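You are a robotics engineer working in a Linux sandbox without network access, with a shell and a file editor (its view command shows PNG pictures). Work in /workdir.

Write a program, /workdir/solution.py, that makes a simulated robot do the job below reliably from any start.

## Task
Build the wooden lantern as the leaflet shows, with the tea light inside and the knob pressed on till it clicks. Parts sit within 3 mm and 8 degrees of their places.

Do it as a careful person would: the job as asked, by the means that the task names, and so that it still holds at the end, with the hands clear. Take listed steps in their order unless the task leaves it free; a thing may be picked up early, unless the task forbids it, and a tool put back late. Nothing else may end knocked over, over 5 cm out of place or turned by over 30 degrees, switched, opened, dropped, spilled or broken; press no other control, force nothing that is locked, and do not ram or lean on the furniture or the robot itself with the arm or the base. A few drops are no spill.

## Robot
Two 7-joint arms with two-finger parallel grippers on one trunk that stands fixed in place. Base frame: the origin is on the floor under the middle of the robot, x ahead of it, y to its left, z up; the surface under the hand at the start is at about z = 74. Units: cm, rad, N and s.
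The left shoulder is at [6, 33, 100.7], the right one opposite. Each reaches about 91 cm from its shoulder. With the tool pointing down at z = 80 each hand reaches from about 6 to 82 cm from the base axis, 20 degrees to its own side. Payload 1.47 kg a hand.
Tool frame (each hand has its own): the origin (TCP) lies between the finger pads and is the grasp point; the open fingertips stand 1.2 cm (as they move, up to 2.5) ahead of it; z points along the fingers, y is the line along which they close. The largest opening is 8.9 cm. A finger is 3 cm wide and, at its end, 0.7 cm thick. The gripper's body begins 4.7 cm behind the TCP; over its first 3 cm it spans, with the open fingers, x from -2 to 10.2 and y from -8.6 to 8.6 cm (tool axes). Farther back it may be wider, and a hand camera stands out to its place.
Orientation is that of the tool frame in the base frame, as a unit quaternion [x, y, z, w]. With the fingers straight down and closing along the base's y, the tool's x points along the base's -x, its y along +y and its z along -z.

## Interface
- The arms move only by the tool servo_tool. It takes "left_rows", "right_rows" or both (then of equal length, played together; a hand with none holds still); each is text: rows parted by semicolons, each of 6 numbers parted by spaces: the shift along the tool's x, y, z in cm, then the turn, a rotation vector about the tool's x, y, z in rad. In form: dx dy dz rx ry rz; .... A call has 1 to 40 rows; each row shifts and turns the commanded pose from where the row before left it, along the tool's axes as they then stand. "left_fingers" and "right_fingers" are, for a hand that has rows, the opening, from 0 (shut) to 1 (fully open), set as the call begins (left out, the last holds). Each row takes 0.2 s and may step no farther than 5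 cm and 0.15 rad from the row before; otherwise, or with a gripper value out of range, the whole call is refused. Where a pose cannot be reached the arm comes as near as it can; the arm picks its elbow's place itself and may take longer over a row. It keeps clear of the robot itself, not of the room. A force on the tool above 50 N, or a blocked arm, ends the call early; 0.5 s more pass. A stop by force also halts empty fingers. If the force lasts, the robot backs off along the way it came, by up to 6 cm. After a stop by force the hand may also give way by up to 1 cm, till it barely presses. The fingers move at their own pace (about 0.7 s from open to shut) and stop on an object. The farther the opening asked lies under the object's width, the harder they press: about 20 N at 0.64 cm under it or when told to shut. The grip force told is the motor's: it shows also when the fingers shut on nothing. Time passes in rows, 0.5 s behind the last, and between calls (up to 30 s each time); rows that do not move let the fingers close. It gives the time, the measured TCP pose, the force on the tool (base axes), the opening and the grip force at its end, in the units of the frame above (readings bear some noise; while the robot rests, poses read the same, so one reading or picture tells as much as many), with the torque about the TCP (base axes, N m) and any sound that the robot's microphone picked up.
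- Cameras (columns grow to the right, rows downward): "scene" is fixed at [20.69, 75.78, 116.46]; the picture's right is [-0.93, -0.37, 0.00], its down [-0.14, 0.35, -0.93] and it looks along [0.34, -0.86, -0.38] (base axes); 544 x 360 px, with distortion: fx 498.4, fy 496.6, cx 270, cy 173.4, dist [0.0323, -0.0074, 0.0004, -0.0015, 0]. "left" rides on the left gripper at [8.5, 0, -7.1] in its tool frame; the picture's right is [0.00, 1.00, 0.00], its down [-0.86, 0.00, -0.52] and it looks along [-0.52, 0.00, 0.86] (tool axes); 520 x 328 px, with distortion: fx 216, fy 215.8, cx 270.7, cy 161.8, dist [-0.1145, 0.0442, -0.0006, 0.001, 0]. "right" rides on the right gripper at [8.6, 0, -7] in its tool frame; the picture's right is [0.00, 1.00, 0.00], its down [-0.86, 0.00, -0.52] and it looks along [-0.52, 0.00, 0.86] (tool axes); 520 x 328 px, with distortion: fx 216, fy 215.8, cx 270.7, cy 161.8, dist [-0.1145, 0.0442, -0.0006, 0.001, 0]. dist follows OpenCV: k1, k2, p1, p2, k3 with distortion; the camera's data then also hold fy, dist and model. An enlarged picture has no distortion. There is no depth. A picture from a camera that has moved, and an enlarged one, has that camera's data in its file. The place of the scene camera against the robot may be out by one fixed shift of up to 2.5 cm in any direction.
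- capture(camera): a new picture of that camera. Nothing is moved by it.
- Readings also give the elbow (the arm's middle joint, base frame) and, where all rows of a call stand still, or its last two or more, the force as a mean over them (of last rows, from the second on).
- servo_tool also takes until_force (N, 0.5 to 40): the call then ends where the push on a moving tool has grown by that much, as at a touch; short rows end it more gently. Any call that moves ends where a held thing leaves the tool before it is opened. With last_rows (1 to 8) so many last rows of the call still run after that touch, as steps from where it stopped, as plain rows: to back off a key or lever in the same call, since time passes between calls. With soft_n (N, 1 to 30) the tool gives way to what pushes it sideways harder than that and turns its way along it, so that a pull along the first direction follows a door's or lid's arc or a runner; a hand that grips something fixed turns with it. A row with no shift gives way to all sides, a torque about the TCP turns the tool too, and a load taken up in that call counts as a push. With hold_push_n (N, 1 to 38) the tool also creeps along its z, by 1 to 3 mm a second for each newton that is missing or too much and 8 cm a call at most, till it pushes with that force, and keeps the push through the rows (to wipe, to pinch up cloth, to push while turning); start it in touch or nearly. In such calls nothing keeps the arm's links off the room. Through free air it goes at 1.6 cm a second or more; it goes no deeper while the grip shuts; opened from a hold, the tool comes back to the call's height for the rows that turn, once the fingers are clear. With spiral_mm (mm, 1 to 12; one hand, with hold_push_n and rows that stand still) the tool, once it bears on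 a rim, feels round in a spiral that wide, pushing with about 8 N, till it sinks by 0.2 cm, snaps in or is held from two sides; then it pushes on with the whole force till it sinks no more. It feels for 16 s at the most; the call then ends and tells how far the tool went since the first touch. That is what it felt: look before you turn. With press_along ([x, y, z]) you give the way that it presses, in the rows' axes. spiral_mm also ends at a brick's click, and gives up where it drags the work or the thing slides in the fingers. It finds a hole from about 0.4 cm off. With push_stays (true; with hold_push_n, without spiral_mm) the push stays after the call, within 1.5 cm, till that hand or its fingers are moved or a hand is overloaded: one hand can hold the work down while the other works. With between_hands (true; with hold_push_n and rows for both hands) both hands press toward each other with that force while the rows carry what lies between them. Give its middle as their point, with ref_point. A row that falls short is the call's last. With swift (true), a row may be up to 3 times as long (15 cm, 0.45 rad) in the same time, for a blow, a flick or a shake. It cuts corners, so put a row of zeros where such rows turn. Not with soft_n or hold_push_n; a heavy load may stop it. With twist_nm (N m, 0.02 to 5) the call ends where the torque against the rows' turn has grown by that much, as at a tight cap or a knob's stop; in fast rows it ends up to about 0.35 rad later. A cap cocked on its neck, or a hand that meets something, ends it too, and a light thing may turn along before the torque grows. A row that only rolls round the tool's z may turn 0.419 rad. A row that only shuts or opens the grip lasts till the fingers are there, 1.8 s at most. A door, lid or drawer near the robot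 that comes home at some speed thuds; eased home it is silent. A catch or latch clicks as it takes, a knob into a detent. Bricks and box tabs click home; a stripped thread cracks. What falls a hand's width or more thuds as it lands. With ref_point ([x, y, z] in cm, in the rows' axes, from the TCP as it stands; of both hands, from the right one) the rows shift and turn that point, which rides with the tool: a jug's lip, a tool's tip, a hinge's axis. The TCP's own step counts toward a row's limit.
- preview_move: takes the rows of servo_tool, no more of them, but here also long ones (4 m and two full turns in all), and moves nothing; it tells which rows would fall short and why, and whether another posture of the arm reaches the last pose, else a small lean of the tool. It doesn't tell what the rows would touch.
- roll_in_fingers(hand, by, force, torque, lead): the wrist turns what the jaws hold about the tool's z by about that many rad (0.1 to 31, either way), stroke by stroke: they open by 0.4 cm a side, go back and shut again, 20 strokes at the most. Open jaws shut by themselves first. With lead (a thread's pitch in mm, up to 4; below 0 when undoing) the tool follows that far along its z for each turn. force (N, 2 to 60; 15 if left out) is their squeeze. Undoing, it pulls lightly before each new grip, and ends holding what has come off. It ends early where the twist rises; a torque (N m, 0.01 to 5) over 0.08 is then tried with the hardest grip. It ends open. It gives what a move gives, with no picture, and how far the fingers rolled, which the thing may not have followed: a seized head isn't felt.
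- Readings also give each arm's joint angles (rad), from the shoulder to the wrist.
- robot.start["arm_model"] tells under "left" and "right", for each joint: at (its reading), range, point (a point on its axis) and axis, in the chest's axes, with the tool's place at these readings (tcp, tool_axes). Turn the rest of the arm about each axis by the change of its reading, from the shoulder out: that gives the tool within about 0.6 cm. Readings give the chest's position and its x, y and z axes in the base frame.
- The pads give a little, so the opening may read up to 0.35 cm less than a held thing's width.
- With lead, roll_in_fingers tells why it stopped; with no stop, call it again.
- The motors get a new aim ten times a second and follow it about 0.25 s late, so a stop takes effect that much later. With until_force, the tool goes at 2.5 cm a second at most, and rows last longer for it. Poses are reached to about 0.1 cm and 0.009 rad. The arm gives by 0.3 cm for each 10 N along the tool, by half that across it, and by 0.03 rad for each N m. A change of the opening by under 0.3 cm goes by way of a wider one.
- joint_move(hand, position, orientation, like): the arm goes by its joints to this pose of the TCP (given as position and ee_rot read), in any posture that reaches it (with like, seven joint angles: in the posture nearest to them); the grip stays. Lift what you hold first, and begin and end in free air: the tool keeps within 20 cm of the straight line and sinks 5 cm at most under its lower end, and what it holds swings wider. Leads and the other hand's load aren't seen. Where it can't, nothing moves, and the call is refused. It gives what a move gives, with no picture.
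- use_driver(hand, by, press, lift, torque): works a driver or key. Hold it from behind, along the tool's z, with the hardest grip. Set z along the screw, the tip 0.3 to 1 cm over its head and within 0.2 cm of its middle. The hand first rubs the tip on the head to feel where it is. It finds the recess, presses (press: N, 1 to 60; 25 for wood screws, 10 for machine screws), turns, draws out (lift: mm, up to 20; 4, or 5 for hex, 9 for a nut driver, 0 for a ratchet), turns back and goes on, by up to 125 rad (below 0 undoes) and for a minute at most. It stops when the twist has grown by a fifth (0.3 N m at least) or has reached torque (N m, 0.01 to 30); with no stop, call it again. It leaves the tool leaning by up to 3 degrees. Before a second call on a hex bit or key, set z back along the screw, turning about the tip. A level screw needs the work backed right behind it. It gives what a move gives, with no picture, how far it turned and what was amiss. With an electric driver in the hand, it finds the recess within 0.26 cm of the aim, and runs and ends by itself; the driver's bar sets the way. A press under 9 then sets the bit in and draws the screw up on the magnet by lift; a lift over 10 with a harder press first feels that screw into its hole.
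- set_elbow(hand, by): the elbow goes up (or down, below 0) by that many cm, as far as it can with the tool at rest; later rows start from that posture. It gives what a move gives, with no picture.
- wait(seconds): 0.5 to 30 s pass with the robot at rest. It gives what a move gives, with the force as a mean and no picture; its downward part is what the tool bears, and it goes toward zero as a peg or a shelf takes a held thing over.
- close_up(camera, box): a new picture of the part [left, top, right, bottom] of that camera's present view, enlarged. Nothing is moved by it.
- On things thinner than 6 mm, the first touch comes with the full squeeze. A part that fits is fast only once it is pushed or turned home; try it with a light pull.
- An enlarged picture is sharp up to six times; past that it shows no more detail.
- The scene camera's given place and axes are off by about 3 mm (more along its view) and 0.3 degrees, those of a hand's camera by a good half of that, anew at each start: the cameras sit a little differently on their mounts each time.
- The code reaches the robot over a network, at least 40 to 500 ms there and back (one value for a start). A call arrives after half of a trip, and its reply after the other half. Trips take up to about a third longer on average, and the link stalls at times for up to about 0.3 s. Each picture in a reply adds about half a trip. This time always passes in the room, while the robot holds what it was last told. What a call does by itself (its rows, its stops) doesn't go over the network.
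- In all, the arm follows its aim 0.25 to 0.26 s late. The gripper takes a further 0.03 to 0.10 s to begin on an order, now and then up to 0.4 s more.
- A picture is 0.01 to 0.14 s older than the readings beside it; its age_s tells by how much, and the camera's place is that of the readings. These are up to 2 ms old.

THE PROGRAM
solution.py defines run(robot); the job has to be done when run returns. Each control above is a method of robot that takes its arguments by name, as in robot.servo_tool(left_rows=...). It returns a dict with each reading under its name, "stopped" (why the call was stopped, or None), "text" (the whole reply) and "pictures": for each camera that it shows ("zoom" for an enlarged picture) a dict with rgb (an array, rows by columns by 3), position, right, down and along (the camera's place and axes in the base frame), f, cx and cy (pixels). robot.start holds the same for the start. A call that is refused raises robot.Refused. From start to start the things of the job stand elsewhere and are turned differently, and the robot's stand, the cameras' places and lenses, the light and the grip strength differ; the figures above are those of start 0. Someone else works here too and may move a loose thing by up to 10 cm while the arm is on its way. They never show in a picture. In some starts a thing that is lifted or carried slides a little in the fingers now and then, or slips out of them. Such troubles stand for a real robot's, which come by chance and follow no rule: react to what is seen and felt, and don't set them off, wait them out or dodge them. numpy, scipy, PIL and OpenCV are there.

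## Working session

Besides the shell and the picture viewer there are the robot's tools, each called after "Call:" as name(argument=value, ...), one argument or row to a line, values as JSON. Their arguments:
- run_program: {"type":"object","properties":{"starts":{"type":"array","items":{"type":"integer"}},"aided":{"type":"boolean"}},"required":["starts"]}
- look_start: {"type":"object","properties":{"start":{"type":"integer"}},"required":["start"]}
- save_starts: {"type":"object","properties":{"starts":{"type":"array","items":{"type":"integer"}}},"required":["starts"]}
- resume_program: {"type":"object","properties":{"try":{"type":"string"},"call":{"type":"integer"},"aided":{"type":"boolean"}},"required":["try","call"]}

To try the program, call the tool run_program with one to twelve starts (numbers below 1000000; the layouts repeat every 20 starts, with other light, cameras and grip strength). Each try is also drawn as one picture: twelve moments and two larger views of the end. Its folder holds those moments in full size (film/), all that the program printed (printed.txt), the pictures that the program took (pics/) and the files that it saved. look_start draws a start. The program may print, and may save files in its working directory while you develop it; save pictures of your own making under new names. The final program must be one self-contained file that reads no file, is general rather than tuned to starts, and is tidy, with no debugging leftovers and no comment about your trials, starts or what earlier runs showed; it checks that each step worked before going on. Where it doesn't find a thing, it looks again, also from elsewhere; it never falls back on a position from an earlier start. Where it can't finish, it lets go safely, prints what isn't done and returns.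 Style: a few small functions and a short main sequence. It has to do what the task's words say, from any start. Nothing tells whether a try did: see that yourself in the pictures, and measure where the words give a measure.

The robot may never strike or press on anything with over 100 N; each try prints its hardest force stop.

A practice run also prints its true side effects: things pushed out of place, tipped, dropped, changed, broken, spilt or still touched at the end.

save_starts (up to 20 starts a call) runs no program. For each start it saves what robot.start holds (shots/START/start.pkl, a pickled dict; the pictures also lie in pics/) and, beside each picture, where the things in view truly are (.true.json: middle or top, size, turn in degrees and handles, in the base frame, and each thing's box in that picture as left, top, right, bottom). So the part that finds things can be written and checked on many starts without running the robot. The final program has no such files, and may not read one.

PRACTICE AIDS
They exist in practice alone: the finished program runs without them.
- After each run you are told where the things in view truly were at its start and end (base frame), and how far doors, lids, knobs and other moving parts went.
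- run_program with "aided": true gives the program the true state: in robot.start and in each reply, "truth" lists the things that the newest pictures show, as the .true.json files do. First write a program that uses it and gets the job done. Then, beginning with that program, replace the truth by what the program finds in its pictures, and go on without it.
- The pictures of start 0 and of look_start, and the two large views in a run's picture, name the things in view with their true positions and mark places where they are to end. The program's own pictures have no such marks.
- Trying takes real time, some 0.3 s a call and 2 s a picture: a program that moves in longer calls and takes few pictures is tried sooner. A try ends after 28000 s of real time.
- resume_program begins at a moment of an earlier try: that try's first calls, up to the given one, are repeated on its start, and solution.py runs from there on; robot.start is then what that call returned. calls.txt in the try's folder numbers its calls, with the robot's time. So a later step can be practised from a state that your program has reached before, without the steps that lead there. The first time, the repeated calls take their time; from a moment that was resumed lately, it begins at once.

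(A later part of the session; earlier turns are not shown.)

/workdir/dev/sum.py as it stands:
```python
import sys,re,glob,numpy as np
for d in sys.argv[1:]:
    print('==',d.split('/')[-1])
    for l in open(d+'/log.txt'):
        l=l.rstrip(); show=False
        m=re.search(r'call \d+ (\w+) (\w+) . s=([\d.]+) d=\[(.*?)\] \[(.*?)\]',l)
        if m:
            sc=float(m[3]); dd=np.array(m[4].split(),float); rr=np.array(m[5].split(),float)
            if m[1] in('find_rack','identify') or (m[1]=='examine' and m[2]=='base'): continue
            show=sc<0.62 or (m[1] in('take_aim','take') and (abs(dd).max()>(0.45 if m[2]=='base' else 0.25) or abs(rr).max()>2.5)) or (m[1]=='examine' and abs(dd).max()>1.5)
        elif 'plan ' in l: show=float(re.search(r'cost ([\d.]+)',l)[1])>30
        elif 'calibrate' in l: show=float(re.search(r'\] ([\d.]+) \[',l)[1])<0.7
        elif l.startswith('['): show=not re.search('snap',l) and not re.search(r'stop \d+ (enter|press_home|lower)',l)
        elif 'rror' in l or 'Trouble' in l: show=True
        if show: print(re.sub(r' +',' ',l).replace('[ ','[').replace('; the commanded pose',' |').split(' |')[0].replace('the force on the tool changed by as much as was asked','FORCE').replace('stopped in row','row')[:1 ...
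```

Call:
run_program(
  starts=[0,8,15,10,9,4,19,7,13,18],
  aided=true,
)

```text
start 0: the program ran to its end; ended at 879 s after 527 calls; force stops 0; side effects: none; picture: runs/016_start0/film.png
truly, at the start (base frame, cm): battery tea light middle [35.0, 17.1, 76.8], turned 10.0 degrees; lantern post middle [42.5, 33.0, 81.3], turned -90.0 degrees; lantern post middle [47.5, 33.0, 81.3], turned -90.0 degrees; lantern post middle [52.5, 33.0, 81.3], turned -90.0 degrees; lantern post middle [57.5, 33.0, 81.3], turned -90.0 degrees; lantern panel middle [44.0, 21.0, 80.1], turned -90.0 degrees; lantern panel middle [48.0, 21.0, 80.1], turned -90.0 degrees; lantern panel middle [52.0, 21.0, 80.1], turned -90.0 degrees; lantern panel middle [56.0, 21.0, 80.1], turned -90.0 degrees; lantern frame middle [53.5, -12.5, 75.5], turned -86.0 degrees; lantern roof middle [35.5, -22.9, 78.0], turned 57.0 degrees; lantern knob middle [62.7, 1.5, 75.3], turned -126.0 degrees; lantern base middle [50.0, 3.5, 75.8], turned -90.0 degrees; lantern project board middle [46.0, 3.5, 75.1], turned -90.0 degrees; lantern leaflet middle [79.7, 4.5, 87.3], turned -89.0 degrees
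truly, at the end (base frame, cm): battery tea light middle [50.0, 3.2, 78.0], turned 13.0 degrees; lantern post middle [54.2, -0.9, 81.9], turned -90.0 degrees; lantern post middle [54.2, 7.5, 81.9], turned -180.0 degrees; lantern post middle [45.8, -0.9, 81.9], turned -91.0 degrees; lantern post middle [45.8, 7.6, 81.9], turned -88.0 degrees; lantern panel middle [54.2, 3.2, 81.9], turned -90.0 degrees; lantern panel middle [50.0, -0.9, 81.9], turned 0.0 degrees; lantern panel middle [50.1, 7.5, 81.9], turned -1.0 degrees; lantern panel middle [45.8, 3.3, 81.9], turned 89.0 degrees; lantern frame middle [50.0, 3.4, 87.8], turned -90.0 degrees; lantern roof middle [50.0, 3.4, 90.7], turned -1.0 degrees; lantern knob middle [50.0, 3.4, 94.1], turned -87.0 degrees
Trying again: the post slipped out of the fingers
Trying again: the panel slipped out of the fingers

start 8: the program ran to its end; ended at 958 s after 533 calls; force stops 0; side effects: none; picture: runs/016_start8/film.png
truly, at the start (base frame, cm): battery tea light middle [65.8, -16.7, 76.8], turned 56.0 degrees; lantern post middle [47.5, 13.0, 81.3], turned -90.0 degrees; lantern post middle [52.5, 13.0, 81.3], turned -90.0 degrees; lantern post middle [57.5, 13.0, 81.3], turned -90.0 degrees; lantern post middle [62.5, 13.0, 81.3], turned -90.0 degrees; lantern panel middle [49.0, 1.0, 80.1], turned -90.0 degrees; lantern panel middle [53.0, 1.0, 80.1], turned -90.0 degrees; lantern panel middle [57.0, 1.0, 80.1], turned -90.0 degrees; lantern panel middle [61.0, 1.0, 80.1], turned -90.0 degrees; lantern frame middle [38.0, -19.1, 75.5], turned -85.0 degrees; lantern roof middle [52.9, -51.4, 78.0], turned 158.0 degrees; lantern knob middle [77.6, -51.0, 75.3], turned 36.0 degrees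; lantern base middle [55.0, -16.5, 75.8], turned -90.0 degrees; lantern project board middle [51.0, -16.5, 75.1], turned -90.0 degrees
truly, at the end (base frame, cm): battery tea light middle [54.7, -16.7, 78.0], turned 64.0 degrees; lantern post middle [58.9, -20.7, 81.9], turned -88.0 degrees; lantern post middle [58.7, -12.3, 81.9], turned -178.0 degrees; lantern post middle [50.6, -20.9, 81.9], turned -179.0 degrees; lantern post middle [50.4, -12.5, 81.9], turned -178.0 degrees; lantern panel middle [58.8, -16.6, 81.9], turned -88.0 degrees; lantern panel middle [54.7, -20.9, 81.9], turned -179.0 degrees; lantern panel middle [54.6, -12.4, 81.9], turned -179.0 degrees; lantern panel middle [50.5, -16.7, 81.9], turned -89.0 degrees; lantern frame middle [54.7, -16.6, 87.8], turned -178.0 degrees; lantern roof middle [54.7, -16.6, 90.7], turned -179.0 degrees; lantern knob middle [54.7, -16.6, 94.1], turned -144.0 degrees
Trying again: the post slipped out of the fingers

start 15: the program ran to its end; ended at 880 s after 496 calls; force stops 0; side effects: none; picture: runs/016_start15/film.png
truly, at the start (base frame, cm): battery tea light middle [52.6, 0.5, 76.8], turned -3.0 degrees; lantern post middle [57.5, 28.0, 81.3], turned -90.0 degrees; lantern post middle [62.5, 28.0, 81.3], turned -90.0 degrees; lantern post middle [67.5, 28.0, 81.3], turned -90.0 degrees; lantern post middle [72.5, 28.0, 81.3], turned -90.0 degrees; lantern panel middle [59.0, 16.0, 80.1], turned -90.0 degrees; lantern panel middle [63.0, 16.0, 80.1], turned -90.0 degrees; lantern panel middle [67.0, 16.0, 80.1], turned -90.0 degrees; lantern panel middle [71.0, 16.0, 80.1], turned -90.0 degrees; lantern frame middle [68.5, -17.5, 75.5], turned -86.0 degrees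; lantern roof middle [51.0, -27.0, 78.0], turned 55.0 degrees; lantern project board middle [61.0, -1.5, 75.1], turned -90.0 degrees; lantern base middle [65.0, -1.5, 75.8], turned -90.0 degrees
truly, at the end (base frame, cm): battery tea light middle [64.8, -1.3, 78.0], turned -9.0 degrees; lantern post middle [68.9, -5.6, 81.9], turned -91.0 degrees; lantern post middle [69.1, 2.8, 81.9], turned -91.0 degrees; lantern post middle [60.5, -5.5, 81.9], turned -94.0 degrees; lantern post middle [60.7, 2.9, 81.9], turned -89.0 degrees; lantern panel middle [69.0, -1.4, 81.9], turned -91.0 degrees; lantern panel middle [64.8, -5.6, 81.9], turned -1.0 degrees; lantern panel middle [64.9, 2.9, 81.9], turned -1.0 degrees; lantern panel middle [60.7, -1.3, 81.9], turned -91.0 degrees; lantern frame middle [68.5, -24.0, 75.5], turned -87.0 degrees; lantern roof middle [51.0, -27.0, 78.0], turned 55.0 degrees; lantern knob middle [73.9, -41.4, 75.3], turned -12.0 degrees; lantern base middle [64.8, -1.3, 75.8], turned -91.0 degrees; lantern project board middle [61.0, -1.5, 75.1], turned -90.0 degrees; lantern leaflet middle [90.2, -2.3, 87.3], turned -85.0 degrees; tea towel middle [85.7, -50.0, 76.1], its own corners [[97.1, -41.0, 75.4], [96.8, -49.7, 75.0], [76.1, -59.2, 74.1], [88.8, -45.8, 78.6]], 21% lying open
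Trying again: the frame has been moved
Trying again: there is no way to take the frame where it lies
Trying again: there is no way to take the frame where it lies
Trying again: there is no way to take the frame where it lies
Trying again: there is no way to take the frame where it lies
Trying again: there is no way to take the frame where it lies
Trying again: there is no way to take the frame where it lies
Trying again: there is no way to take the frame where it lies
Trying again: there is no way to take the frame where it lies
Trying again: there is no way to take the frame where it lies
ll(bench, kind, seat)
    ~~~~~~~^^^^^^^^^^^^^^^^^^^
  File "solution.py", line 1241, in install
    raise Trouble(f'the {kind} could not be put in')
<run_path>.Trouble: the frame could not be put in

start 10: the program ran to its end; ended at 860 s after 507 calls; force stops 0; side effects: none; picture: runs/016_start10/film.png
truly, at the start (base frame, cm): battery tea light middle [49.9, -9.1, 76.8], turned 12.0 degrees; lantern post middle [57.5, 33.0, 81.3], turned -90.0 degrees; lantern post middle [62.5, 33.0, 81.3], turned -90.0 degrees; lantern post middle [67.5, 33.0, 81.3], turned -90.0 degrees; lantern post middle [72.5, 33.0, 81.3], turned -90.0 degrees; lantern panel middle [59.0, 21.0, 80.1], turned -90.0 degrees; lantern panel middle [63.0, 21.0, 80.1], turned -90.0 degrees; lantern panel middle [67.0, 21.0, 80.1], turned -90.0 degrees; lantern panel middle [71.0, 21.0, 80.1], turned -90.0 degrees; lantern frame middle [68.5, -12.5, 75.5], turned -86.0 degrees; lantern roof middle [53.3, -30.2, 78.0], turned -53.0 degrees; lantern knob middle [75.7, 0.5, 76.2], turned -128.0 degrees; lantern base middle [65.0, 3.5, 75.8], turned -90.0 degrees; lantern project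 board middle [61.0, 3.5, 75.1], turned -90.0 degrees
truly, at the end (base frame, cm): battery tea light middle [64.9, 3.4, 78.0], turned 33.0 degrees; lantern post middle [69.1, -0.7, 81.9], turned -89.0 degrees; lantern post middle [69.1, 7.7, 81.9], turned -90.0 degrees; lantern post middle [60.8, -0.7, 81.9], turned -90.0 degrees; lantern post middle [60.7, 7.7, 81.9], turned -90.0 degrees; lantern panel middle [69.1, 3.6, 81.9], turned 90.0 degrees; lantern panel middle [65.0, -0.8, 81.9], turned 180.0 degrees; lantern panel middle [64.9, 7.7, 81.9], turned -1.0 degrees; lantern panel middle [60.8, 3.6, 81.9], turned -90.0 degrees; lantern frame middle [64.9, 3.5, 87.8], turned 180.0 degrees; lantern roof middle [65.0, 3.5, 90.7], turned 0.0 degrees; lantern knob middle [65.0, 3.5, 94.1], turned -102.0 degrees
Trying again: the lantern has been moved
Trying again: the lantern has been moved

start 9: the program ran to its end; ended at 884 s after 488 calls; force stops 0; side effects: none; picture: runs/016_start9/film.png
truly, at the start (base frame, cm): battery tea light middle [28.1, -27.4, 76.8], turned 131.0 degrees; lantern post middle [37.5, 13.0, 81.3], turned -90.0 degrees; lantern post middle [42.5, 13.0, 81.3], turned -90.0 degrees; lantern post middle [47.5, 13.0, 81.3], turned -90.0 degrees; lantern post middle [52.5, 13.0, 81.3], turned -90.0 degrees; lantern panel middle [39.0, 1.0, 80.1], turned -90.0 degrees; lantern panel middle [43.0, 1.0, 80.1], turned -90.0 degrees; lantern panel middle [47.0, 1.0, 80.1], turned -90.0 degrees; lantern panel middle [51.0, 1.0, 80.1], turned -90.0 degrees; lantern frame middle [48.5, -32.5, 75.5], turned -86.0 degrees; lantern roof middle [29.1, -18.1, 78.0], turned -2.0 degrees; lantern knob middle [38.5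, -51.3, 76.2], turned 2.0 degrees; lantern project board middle [41.0, -16.5, 75.1], turned -90.0 degrees; lantern base middle [45.0, -16.5, 75.8], turned -90.0 degrees; lantern leaflet middle [71.6, -28.2, 87.3], turned -80.0 degrees
truly, at the end (base frame, cm): battery tea light middle [45.0, -16.4, 78.0], turned 144.0 degrees; lantern post middle [49.2, -20.6, 81.9], turned -180.0 degrees; lantern post middle [40.8, -20.6, 81.9], turned -92.0 degrees; lantern post middle [49.2, -12.2, 81.9], turned -180.0 degrees; lantern post middle [40.8, -12.2, 81.9], turned -89.0 degrees; lantern panel middle [45.1, -20.6, 81.9], turned -180.0 degrees; lantern panel middle [49.2, -16.3, 81.9], turned -90.0 degrees; lantern panel middle [40.9, -16.4, 81.9], turned -90.0 degrees; lantern panel middle [45.1, -12.2, 81.9], turned -180.0 degrees; lantern frame middle [45.0, -16.4, 87.8], turned -90.0 degrees; lantern roof middle [45.0, -16.5, 90.7], turned -90.0 degrees; lantern knob middle [45.0, -16.5, 94.1], turned 48.0 degrees; lantern base middle [45.0, -16.4, 75.8], turned -90.0 degrees; lantern project board middle [41.0, -16.5, 75.1], turned -90.0 degrees

start 4: the program ran to its end; ended at 606 s after 382 calls; force stops 0; side effects: none; picture: runs/016_start4/film.png
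truly, at the start (base frame, cm): battery tea light middle [36.8, -22.7, 76.8], turned -170.0 degrees; lantern post middle [42.5, 33.0, 81.3], turned -90.0 degrees; lantern post middle [47.5, 33.0, 81.3], turned -90.0 degrees; lantern post middle [52.5, 33.0, 81.3], turned -90.0 degrees; lantern post middle [57.5, 33.0, 81.3], turned -90.0 degrees; lantern panel middle [44.0, 21.0, 80.1], turned -90.0 degrees; lantern panel middle [48.0, 21.0, 80.1], turned -90.0 degrees; lantern panel middle [52.0, 21.0, 80.1], turned -90.0 degrees; lantern panel middle [56.0, 21.0, 80.1], turned -90.0 degrees; lantern frame middle [53.5, -12.5, 75.5], turned -86.0 degrees; lantern roof middle [44.6, -34.7, 77.7], turned -116.0 degrees; lantern knob middle [38.2, -16.8, 76.2], turned 135.0 degrees; lantern base middle [50.0, 3.5, 75.8], turned -90.0 degrees; lantern project board middle [46.0, 3.5, 75.1], turned -90.0 degrees; lantern leaflet middle [72.7, -2.6, 87.3], turned -89.0 degrees
truly, at the end (base frame, cm): battery tea light middle [49.6, 3.6, 78.0], turned -157.0 degrees; lantern post middle [53.9, -0.7, 81.9], turned -90.0 degrees; lantern post middle [53.9, 7.8, 81.9], turned -90.0 degrees; lantern post middle [45.1, -0.6, 82.0], turned -90.0 degrees; lantern post middle [45.5, 7.8, 81.9], turned -91.0 degrees; lantern panel middle [49.4, 0.6, 80.7], turned -90.0 degrees; lantern panel middle [53.9, 3.6, 81.9], turned -90.0 degrees; lantern panel middle [52.0, 21.0, 80.1], turned -90.0 degrees; lantern panel middle [56.0, 21.0, 80.1], turned -90.0 degrees; lantern frame middle [53.5, -12.5, 75.5], turned -86.0 degrees; lantern roof middle [44.6, -34.7, 77.7], turned -116.0 degrees; lantern knob middle [38.2, -16.8, 76.2], turned 135.0 degrees; lantern base middle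 [49.7, 3.6, 75.8], turned -90.0 degrees; lantern project board middle [46.0, 3.5, 75.1], turned -90.0 degrees; lantern leaflet middle [72.7, -2.6, 87.3], turned -89.0 degrees
Trying again: the panel slipped out of the fingers
Trying again: the panel has been moved
Trying again: the panel has been moved
Trying again: the panel has been moved
Trying again: the panel has been moved
Trying again: the panel has been moved
Trying again: the panel has been moved
Trying again: the panel has been moved
Trying again: the panel has been moved
ll(bench, kind, seat)
    ~~~~~~~^^^^^^^^^^^^^^^^^^^
  File "solution.py", line 1241, in install
    raise Trouble(f'the {kind} could not be put in')
<run_path>.Trouble: the panel could not be put in

start 19: the program ran to its end; ended at 798 s after 483 calls; force stops 0; side effects: none; picture: runs/016_start19/film.png
truly, at the start (base frame, cm): battery tea light middle [48.1, -25.7, 76.8], turned -97.0 degrees; lantern post middle [52.5, 33.0, 81.3], turned -90.0 degrees; lantern post middle [57.5, 33.0, 81.3], turned -90.0 degrees; lantern post middle [62.5, 33.0, 81.3], turned -90.0 degrees; lantern post middle [67.5, 33.0, 81.3], turned -90.0 degrees; lantern panel middle [54.0, 21.0, 80.1], turned -90.0 degrees; lantern panel middle [58.0, 21.0, 80.1], turned -90.0 degrees; lantern panel middle [62.0, 21.0, 80.1], turned -90.0 degrees; lantern panel middle [66.0, 21.0, 80.1], turned -90.0 degrees; lantern frame middle [63.5, -12.5, 75.5], turned -86.0 degrees; lantern roof middle [72.6, -27.8, 77.7], turned -113.0 degrees; lantern knob middle [47.4, -17.0, 76.2], turned -106.0 degrees; lantern project board middle [56.0, 3.5, 75.1], turned -90.0 degrees; lantern base middle [60.0, 3.5, 75.8], turned -90.0 degrees
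truly, at the end (base frame, cm): battery tea light middle [59.9, 3.5, 78.0], turned -68.0 degrees; lantern post middle [64.1, -0.8, 81.9], turned -90.0 degrees; lantern post middle [64.1, 7.7, 81.9], turned -90.0 degrees; lantern post middle [55.7, -0.8, 81.9], turned -93.0 degrees; lantern post middle [55.7, 7.7, 81.9], turned -90.0 degrees; lantern panel middle [64.1, 3.4, 81.9], turned -90.0 degrees; lantern panel middle [60.0, -0.8, 81.9], turned 0.0 degrees; lantern panel middle [60.0, 7.6, 81.9], turned 0.0 degrees; lantern panel middle [55.8, 3.5, 81.9], turned -90.0 degrees; lantern frame middle [59.9, 3.5, 87.8], turned -90.0 degrees; lantern roof middle [60.0, 3.5, 90.7], turned 0.0 degrees; lantern knob middle [60.0, 3.5, 94.1], turned -76.0 degrees
Trying again: the frame slipped out of the fingers
Trying again: the lantern has been moved
Trying again: the roof slipped out of the fingers

start 7: the program ran to its end; ended at 825 s after 488 calls; force stops 0; side effects: none; picture: runs/016_start7/film.png
truly, at the start (base frame, cm): battery tea light middle [43.9, -23.5, 76.8], turned -131.0 degrees; lantern post middle [42.5, 18.0, 81.3], turned -90.0 degrees; lantern post middle [47.5, 18.0, 81.3], turned -90.0 degrees; lantern post middle [52.5, 18.0, 81.3], turned -90.0 degrees; lantern post middle [57.5, 18.0, 81.3], turned -90.0 degrees; lantern panel middle [44.0, 6.0, 80.1], turned -90.0 degrees; lantern panel middle [48.0, 6.0, 80.1], turned -90.0 degrees; lantern panel middle [52.0, 6.0, 80.1], turned -90.0 degrees; lantern panel middle [56.0, 6.0, 80.1], turned -90.0 degrees; lantern frame middle [56.2, -31.6, 75.5], turned 85.0 degrees; lantern roof middle [45.6, -52.3, 77.1], turned 146.0 degrees; lantern knob middle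 [64.8, -45.1, 75.3], turned -151.0 degrees; lantern base middle [50.0, -11.5, 75.8], turned -90.0 degrees; lantern project board middle [46.0, -11.5, 75.1], turned -90.0 degrees
truly, at the end (base frame, cm): battery tea light middle [50.0, -11.6, 78.0], turned -133.0 degrees; lantern post middle [54.3, -15.7, 81.9], turned -180.0 degrees; lantern post middle [54.2, -7.3, 81.9], turned -88.0 degrees; lantern post middle [45.9, -15.7, 81.9], turned -180.0 degrees; lantern post middle [45.8, -7.3, 81.9], turned -90.0 degrees; lantern panel middle [54.2, -11.5, 81.9], turned -89.0 degrees; lantern panel middle [50.1, -15.7, 81.9], turned -179.0 degrees; lantern panel middle [50.0, -7.4, 81.9], turned 0.0 degrees; lantern panel middle [45.9, -11.6, 81.9], turned -89.0 degrees; lantern frame middle [50.1, -11.5, 87.8], turned 90.0 degrees; lantern roof middle [50.1, -11.5, 90.7], turned -179.0 degrees; lantern knob middle [50.1, -11.5, 94.1], turned -123.0 degrees
Trying again: the post slipped out of the fingers

start 13: the program ran to its end; ended at 863 s after 470 calls; force stops 0; side effects: none; picture: runs/016_start13/film.png
truly, at the start (base frame, cm): battery tea light middle [36.1, -12.2, 76.8], turned -112.0 degrees; lantern post middle [42.5, 23.0, 81.3], turned -90.0 degrees; lantern post middle [47.5, 23.0, 81.3], turned -90.0 degrees; lantern post middle [52.5, 23.0, 81.3], turned -90.0 degrees; lantern post middle [57.5, 23.0, 81.3], turned -90.0 degrees; lantern panel middle [44.0, 11.0, 80.1], turned -90.0 degrees; lantern panel middle [48.0, 11.0, 80.1], turned -90.0 degrees; lantern panel middle [52.0, 11.0, 80.1], turned -90.0 degrees; lantern panel middle [56.0, 11.0, 80.1], turned -90.0 degrees; lantern frame middle [55.4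, -20.8, 75.5], turned 74.0 degrees; lantern roof middle [47.4, -39.2, 78.0], turned 53.0 degrees; lantern knob middle [32.9, -23.2, 76.2], turned 53.0 degrees; lantern project board middle [46.0, -6.5, 75.1], turned -90.0 degrees; lantern base middle [50.0, -6.5, 75.8], turned -90.0 degrees; lantern leaflet middle [77.0, 0.5, 87.3], turned -85.0 degrees; blue sock middle [69.9, 39.6, 74.4], its own corners (two of the hem, then the upper outer ends) [[55.8, 43.3, 74.5], [69.1, 33.0, 74.5], [85.1, 40.2, 74.6], [82.4, 45.3, 74.7]], the middle of its top edge [67.1, 40.0, 74.1], 100% lying open
truly, at the end (base frame, cm): battery tea light middle [49.9, -6.2, 78.0], turned -112.0 degrees; lantern post middle [54.1, -10.4, 81.9], turned -89.0 degrees; lantern post middle [54.1, -2.0, 81.9], turned -90.0 degrees; lantern post middle [45.7, -10.5, 81.9], turned 179.0 degrees; lantern post middle [45.7, -2.1, 81.9], turned -89.0 degrees; lantern panel middle [54.1, -6.2, 81.9], turned -90.0 degrees; lantern panel middle [50.0, -10.4, 81.9], turned 1.0 degrees; lantern panel middle [49.9, -2.0, 81.9], turned 0.0 degrees; lantern panel middle [45.7, -6.2, 81.9], turned -89.0 degrees; lantern frame middle [49.9, -6.2, 87.8], turned 90.0 degrees; lantern roof middle [49.9, -6.2, 90.7], turned 90.0 degrees; lantern knob middle [49.9, -6.2, 94.1], turned 75.0 degrees

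start 18: the program ran to its end; ended at 897 s after 515 calls; force stops 0; side effects: none; picture: runs/016_start18/film.png
truly, at the start (base frame, cm): battery tea light middle [40.7, -17.8, 76.8], turned -89.0 degrees; lantern post middle [47.5, 23.0, 81.3], turned -90.0 degrees; lantern post middle [52.5, 23.0, 81.3], turned -90.0 degrees; lantern post middle [57.5, 23.0, 81.3], turned -90.0 degrees; lantern post middle [62.5, 23.0, 81.3], turned -90.0 degrees; lantern panel middle [49.0, 11.0, 80.1], turned -90.0 degrees; lantern panel middle [53.0, 11.0, 80.1], turned -90.0 degrees; lantern panel middle [57.0, 11.0, 80.1], turned -90.0 degrees; lantern panel middle [61.0, 11.0, 80.1], turned -90.0 degrees; lantern frame middle [58.5, -22.5, 75.5], turned -86.0 degrees; lantern roof middle [46.2, -36.8, 78.0], turned 80.0 degrees; lantern knob middle [55.9, -39.2, 76.2], turned -98.0 degrees; lantern base middle [55.0, -6.5, 75.8], turned -90.0 degrees; lantern project board middle [51.0, -6.5, 75.1], turned -90.0 degrees; lantern leaflet middle [83.2, -13.1, 87.3], turned -89.0 degrees
truly, at the end (base frame, cm): battery tea light middle [54.8, -6.8, 78.0], turned -98.0 degrees; lantern post middle [59.0, -11.0, 81.9], turned -90.0 degrees; lantern post middle [59.0, -2.6, 81.9], turned -89.0 degrees; lantern post middle [50.6, -11.0, 81.9], turned -180.0 degrees; lantern post middle [50.6, -2.6, 81.9], turned -90.0 degrees; lantern panel middle [59.1, -6.8, 81.9], turned -90.0 degrees; lantern panel middle [54.8, -11.0, 81.9], turned 0.0 degrees; lantern panel middle [54.9, -2.6, 81.9], turned 0.0 degrees; lantern panel middle [50.7, -6.9, 81.9], turned -90.0 degrees; lantern frame middle [54.8, -6.8, 87.8], turned -90.0 degrees; lantern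 roof middle [54.9, -6.7, 90.7], turned 90.0 degrees; lantern knob middle [54.9, -6.7, 94.1], turned -61.0 degrees
```

```bash
cd /workdir; python3 dev/sum.py runs/016_start{0,8,7,10,19} | cut -c1-200
```

```text
== 016_start0
[95] plan knob r w2.48 cost 55 rest pick [62 1 77] yaw 184 lean -23 [51 33 16 22 -47] put [55 -23 78] yaw 191 lean -22 [33 11 0 -1 0] call 51
[262] stop 151 travel/enter/seat_load [48.38, 29.97, 98.97] [-0.1, -1.0, 0.2] row 7 (left hand): the held thing left the tool
[265] PRINT Trying again: the post slipped out of the fingers
[272] fit#21 call 157 examine post l s=0.03 d=[0.17 1.23 0.02] [3.2 9.8 0.8] at [48.59 31.21 94.11] tilt 10 err [0.99 -1.79 12.81] tyaw -90.0 ttilt 0
[288] identify post near [48.42 29.98 94.1 ] s=0.70 at [47.76 33.05 81.28] z [0.01 -0.02 -1. ] err [0.16 0.05 -0.02] tyaw -90.0 ttilt 0 cpu 3
[644] stop 385 travel/enter/seat_load [49.97, 10.53, 100.58] [-0.2, -1.9, 0.5] row 12 (left hand): the held thing left the tool
[644] SOUND thud 385 travel/enter/seat_load
[646] PRINT Trying again: the panel slipped out of the fingers
[652] fit#64 call 391 examine panel l s=0.02 d=[-0.19 1.28 -0.06] [-2.6 4.7 -1.4] at [49.79 11.85 95.39] tilt 5 err [-0.11 4.35 13.49] tyaw -1.0 ttilt 0
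[667] identify panel near [49.98 10.57 95.45] s=0.83 at [53.21 13.96 80.9 ] z [0. -0.35 0.94] err [0.11 0.06 0. ] tyaw -90.0 ttilt 20 cpu 2
[879] end real 644 cpu 69
== 016_start8
[183] fit#10 call 93 take post r s=0.93 d=[-0.3 0.19 0.05] [-0.1 -0. -0.1] at [47.28 13.06 81.21] tilt 0 err [-0.22 0.06 -0.09] tyaw -90.0 ttilt 0
[256] stop 135 travel/enter/seat_load [53.61, 7.7, 99.19] [-0.3, -0.6, -0.2] row 10 (left hand): the held thing left the tool
[256] SOUND thud 135 travel/enter/seat_load
[259] PRINT Trying again: the post slipped out of the fingers
[267] fit#17 call 141 examine post l s=0.06 d=[-0.89 0.52 0.19] [11.2 10.1 5.8] at [53.02 8.21 94.55] tilt 15 err [-4.48 -4.79 13.25] tyaw -90.0 ttilt 0
[284] identify post near [53.91 7.69 94.36] s=0.70 at [53.47 19.45 75.97] z [0.39 0.9 -0.2 ] err [0.17 -0.15 -0.03] tyaw 90.0 ttilt 101 cpu 3
[298] plan post l w1.8 cost 36 seat pick [55 24 77] yaw 66 lean -56 [52 9 37 80 -150] put [57 -12 86] yaw -0 lean 45 [51 -48 48 34 -93] call 157
[958] end real 654 cpu 56
== 016_start7
[362] stop 217 travel/enter/seat_load [50.09, 2.24, 99.07] [-0.6, -1.4, 0.2] row 14 (left hand): the held thing left the tool
[362] SOUND thud 217 travel/enter/seat_load
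[365] PRINT Trying again: the post slipped out of the fingers
[370] fit#32 call 223 examine post l s=0.06 d=[-0.15 -0.82 0.48] [-0.8 1.2 -16. ] at [49.93 1.43 94.67] tilt 1 err [-3.27 -8.57 12.07] tyaw -131.0 ttilt 6
[386] identify post near [50.08 2.26 94.2 ] s=0.67 at [52.98 10.25 82.45] z [0.04 0.1 -0.99] err [-0.22 0.25 -0.15] tyaw -131.0 ttilt 6 cpu 2
[826] end real 613 cpu 56
== 016_start10
[99] plan knob r w2.48 cost 50 rest pick [75 0 78] yaw 198 lean -22 [61 26 4 33 -12] put [70 -24 78] yaw 188 lean -22 [48 8 0 14 0] call 50
[692] fit#69 call 413 take_aim base r s=0.32 d=[0.02 0.02 0. ] [-0. -0. 0.2] at [64.88 3.44 75.76] tilt 0 err [-0.02 -0.06 -0.04] tyaw -90.0 ttilt 0
[702] stop 416 set_down/transfer/transfer [53.04, -30.27, 81.53] [0.2, -0.7, 0.1] row 11 (right hand): FORCE
[705] PRINT Trying again: the lantern has been moved
[740] fit#74 call 437 take_aim base r s=0.33 d=[0.15 0. 0. ] [-0. 0. 0.1] at [64.92 3.48 75.77] tilt 0 err [0.02 -0.02 -0.03] tyaw -90.0 ttilt 0
[752] PRINT Trying again: the lantern has been moved
[860] end real 625 cpu 62
== 016_start19
[579] PRINT Trying again: the frame slipped out of the fingers
[586] fit#64 call 353 examine frame r s=0.87 d=[-0.03 -0.02 -2.15] [-0.3 0.1 -0.2] at [63.51 -12.49 75.48] tilt 0 err [0.01 0.01 -0.02] tyaw -86.0 ttilt 0
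[652] fit#73 call 398 take_aim base r s=0.34 d=[0.01 0.02 -0. ] [-0. 0. 0.1] at [59.93 3.5 75.86] tilt 0 err [0.03 0.1 0.06] tyaw -90.0 ttilt 0
[665] PRINT Trying again: the lantern has been moved
[696] stop 422 travel/enter/seat_load [72.99, -26.99, 84.61] [-0.7, 0.5, 0.3] row 3 (right hand): the held thing left the tool
[699] PRINT Trying again: the roof slipped out of the fingers
[708] fit#77 call 428 examine roof r s=0.99 d=[0.35 -0.38 -3.3 ] [0.6 -0.5 0.6] at [73.04 -27.55 77.72] tilt 11 err [0.04 0.05 0.02] tyaw -111.0 ttilt 11
[798] end real 584 cpu 50
```

```bash
cd /workdir; python3 dev/sum.py runs/016_start{15,4} | awk '/^==/{n=0} n++<16' | cut -c1-200;  python3 dev/sum.py runs/016_start{9,13,18}
```

```text
== 016_start15
[176] fit#11 call 97 take_aim post l s=0.82 d=[0.09 0.08 -1.93] [0. 0.4 0. ] at [69.13 -5.74 82.97] tilt 0 err [0.13 0.06 -0.03] tyaw -90.0 ttilt 0 of 11 first 0.55
[311] fit#24 call 176 take_aim post l s=0.60 d=[-0.01 0.04 -0. ] [0. -0.3 0. ] at [60.87 -5.41 85.01] tilt 0 err [0.17 0.09 0.01] tyaw -91.0 ttilt 0 of 15 first 0.60
[468] fit#38 call 272 take_aim panel l s=1.00 d=[0.01 0.04 -0.55] [-0. 0.1 -0. ] at [69.05 -1.28 93.56] tilt 0 err [0.05 0.02 -0.14] tyaw -91.0 ttilt 0
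[504] fit#42 call 289 take panel r s=0.89 d=[-0.26 0. 0. ] [0. -0. 0.2] at [68.82 -1.29 82.06] tilt 1 err [-0.08 0.01 0.16] tyaw -91.0 ttilt 0
[756] fit#67 call 435 take frame r s=0.08 d=[-0.53 -0.03 -0.02] [0. -0. -0.6] at [67.91 -17.51 75.48] tilt 0 err [-0.59 6.49 -0.02] tyaw -87.0 ttilt 0
[759] PRINT Trying again: the frame has been moved
[767] fit#68 call 442 examine frame r s=0.07 d=[-0.43 -0.03 -0.06] [-0.1 0.3 -0.6] at [68. -17.51 75.44] tilt 0 err [-0.5 6.49 -0.06] tyaw -87.0 ttilt 0
[783] identify frame near [68.44 -17.48 75.5 ] s=0.81 at [68.38 -23.97 75.47] z [0.01 0.01 -1. ] err [-0.12 0.03 -0.03] tyaw -87.0 ttilt 0 cpu 2
[797] PRINT Trying again: there is no way to take the frame where it lies
[807] PRINT Trying again: there is no way to take the frame where it lies
[818] PRINT Trying again: there is no way to take the frame where it lies
[828] PRINT Trying again: there is no way to take the frame where it lies
[838] PRINT Trying again: there is no way to take the frame where it lies
[849] PRINT Trying again: there is no way to take the frame where it lies
[859] PRINT Trying again: there is no way to take the frame where it lies
== 016_start4
[378] stop 235 travel/enter/seat_load [45.63, 18.15, 98.39] [0.0, -0.4, 0.8] row 9 (left hand): the held thing left the tool
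[381] PRINT Trying again: the panel slipped out of the fingers
[386] fit#33 call 241 examine panel l s=0.11 d=[0.46 -0.01 -0.17] [-1.4 3.3 -18.9] at [46.09 18.15 93.09] tilt 4 err [-0.01 -2.75 12.19] tyaw -89.0 ttilt 26
[401] identify panel near [45.62 18.16 93.26] s=0.72 at [46.08 20.84 80.92] z [0.45 0.01 0.89] err [-0.02 -0.06 0.02] tyaw -89.0 ttilt 26 cpu 2
[415] plan panel l w7.3 cost 35 seat pick [48 21 85] yaw 180 lean 12 [43 -15 3 59 13] put [54 4 91] yaw 179 lean -15 [45 -34 9 41 41] call 256
[420] fit#36 call 259 take panel l s=0.33 d=[-0.07 0.06 0. ] [0. -0. 0.5] at [46.1 20.97 81.09] tilt 27 err [-0. 0.07 0.19] tyaw -89.0 ttilt 26
[423] PRINT Trying again: the panel has been moved
[431] plan panel l w7.3 cost 34 seat pick [48 21 85] yaw 181 lean 12 [42 -14 3 59 13] put [54 4 91] yaw 179 lean -15 [45 -34 9 41 41] call 266
[436] fit#38 call 269 take panel l s=0.33 d=[0.05 0.11 0. ] [-0. -0. -1.1] at [46.25 21. 81.11] tilt 27 err [0.15 0.1 0.21] tyaw -89.0 ttilt 26
[439] PRINT Trying again: the panel has been moved
[447] plan panel l w7.3 cost 36 seat pick [48 21 85] yaw 181 lean 12 [42 -14 3 59 13] put [54 4 91] yaw 179 lean -15 [45 -34 9 41 41] call 276
[452] fit#40 call 279 take panel l s=0.31 d=[0.11 0.1 0. ] [-0. -0. -1.8] at [46.31 21.02 81.06] tilt 27 err [0.21 0.12 0.16] tyaw -89.0 ttilt 26
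[455] PRINT Trying again: the panel has been moved
[463] plan panel l w7.3 cost 36 seat pick [48 21 85] yaw 180 lean 19 [46 -14 4 69 12] put [54 4 91] yaw 179 lean -8 [48 -33 4 50 35] call 286
[468] fit#42 call 289 take panel l s=0.31 d=[-0.04 0.07 0. ] [0. -0. 0.3] at [46.16 20.99 81.07] tilt 27 err [0.06 0.09 0.17] tyaw -89.0 ttilt 26
== 016_start9
[195] fit#11 call 103 take_aim post l s=0.64 d=[-0.09 -0.31 -0.03] [-0.5 -0.1 -0. ] at [49.12 -21. 84.85] tilt 1 err [-0.08 -0.1 -0.15] tyaw -180.0 ttilt 1 of 15 first 0.64
[884] end real 637 cpu 62
== 016_start13
[312] fit#23 call 166 take_aim post l s=0.75 d=[0.09 0.27 0.17] [0.5 0.1 -0. ] at [45.62 -10.04 84.97] tilt 1 err [0.12 0.06 0.07] tyaw 180.0 ttilt 1 of 15 first 0.75
[863] end real 606 cpu 51
== 016_start18
[181] fit#11 call 97 take_aim post l s=0.58 d=[0.06 0.13 0.09] [0. -0.2 -0. ] at [59.34 -10.84 84.82] tilt 0 err [-0.06 0.16 -0.08] tyaw -90.0 ttilt 0 of 15 first 0.58
[430] fit#37 call 255 take_aim post r s=0.61 d=[0.1 -0.08 -0.01] [0.1 -0.5 -0. ] at [50.87 -10.78 84.74] tilt 0 err [0.07 -0.08 0.04] tyaw -180.0 ttilt 0 of 15 first 0.61
[897] end real 667 cpu 59
```

```bash
cd /workdir; ls; wc -l src/*; cat mk.sh
```

```text
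__pycache__
dev
mk.sh
pics
runs
shots
solution.py
src
src_v1
start0
v
  209 src/1_geo.py
  270 src/2_vision.py
  225 src/3_arm.py
  195 src/4_bench.py
  163 src/5_plan.py
  202 src/6_build.py
 1264 total
#!/bin/sh
cd /workdir; cat src/[1-9]_*.py "$@" > solution.py; python3 -m py_compile solution.py
```

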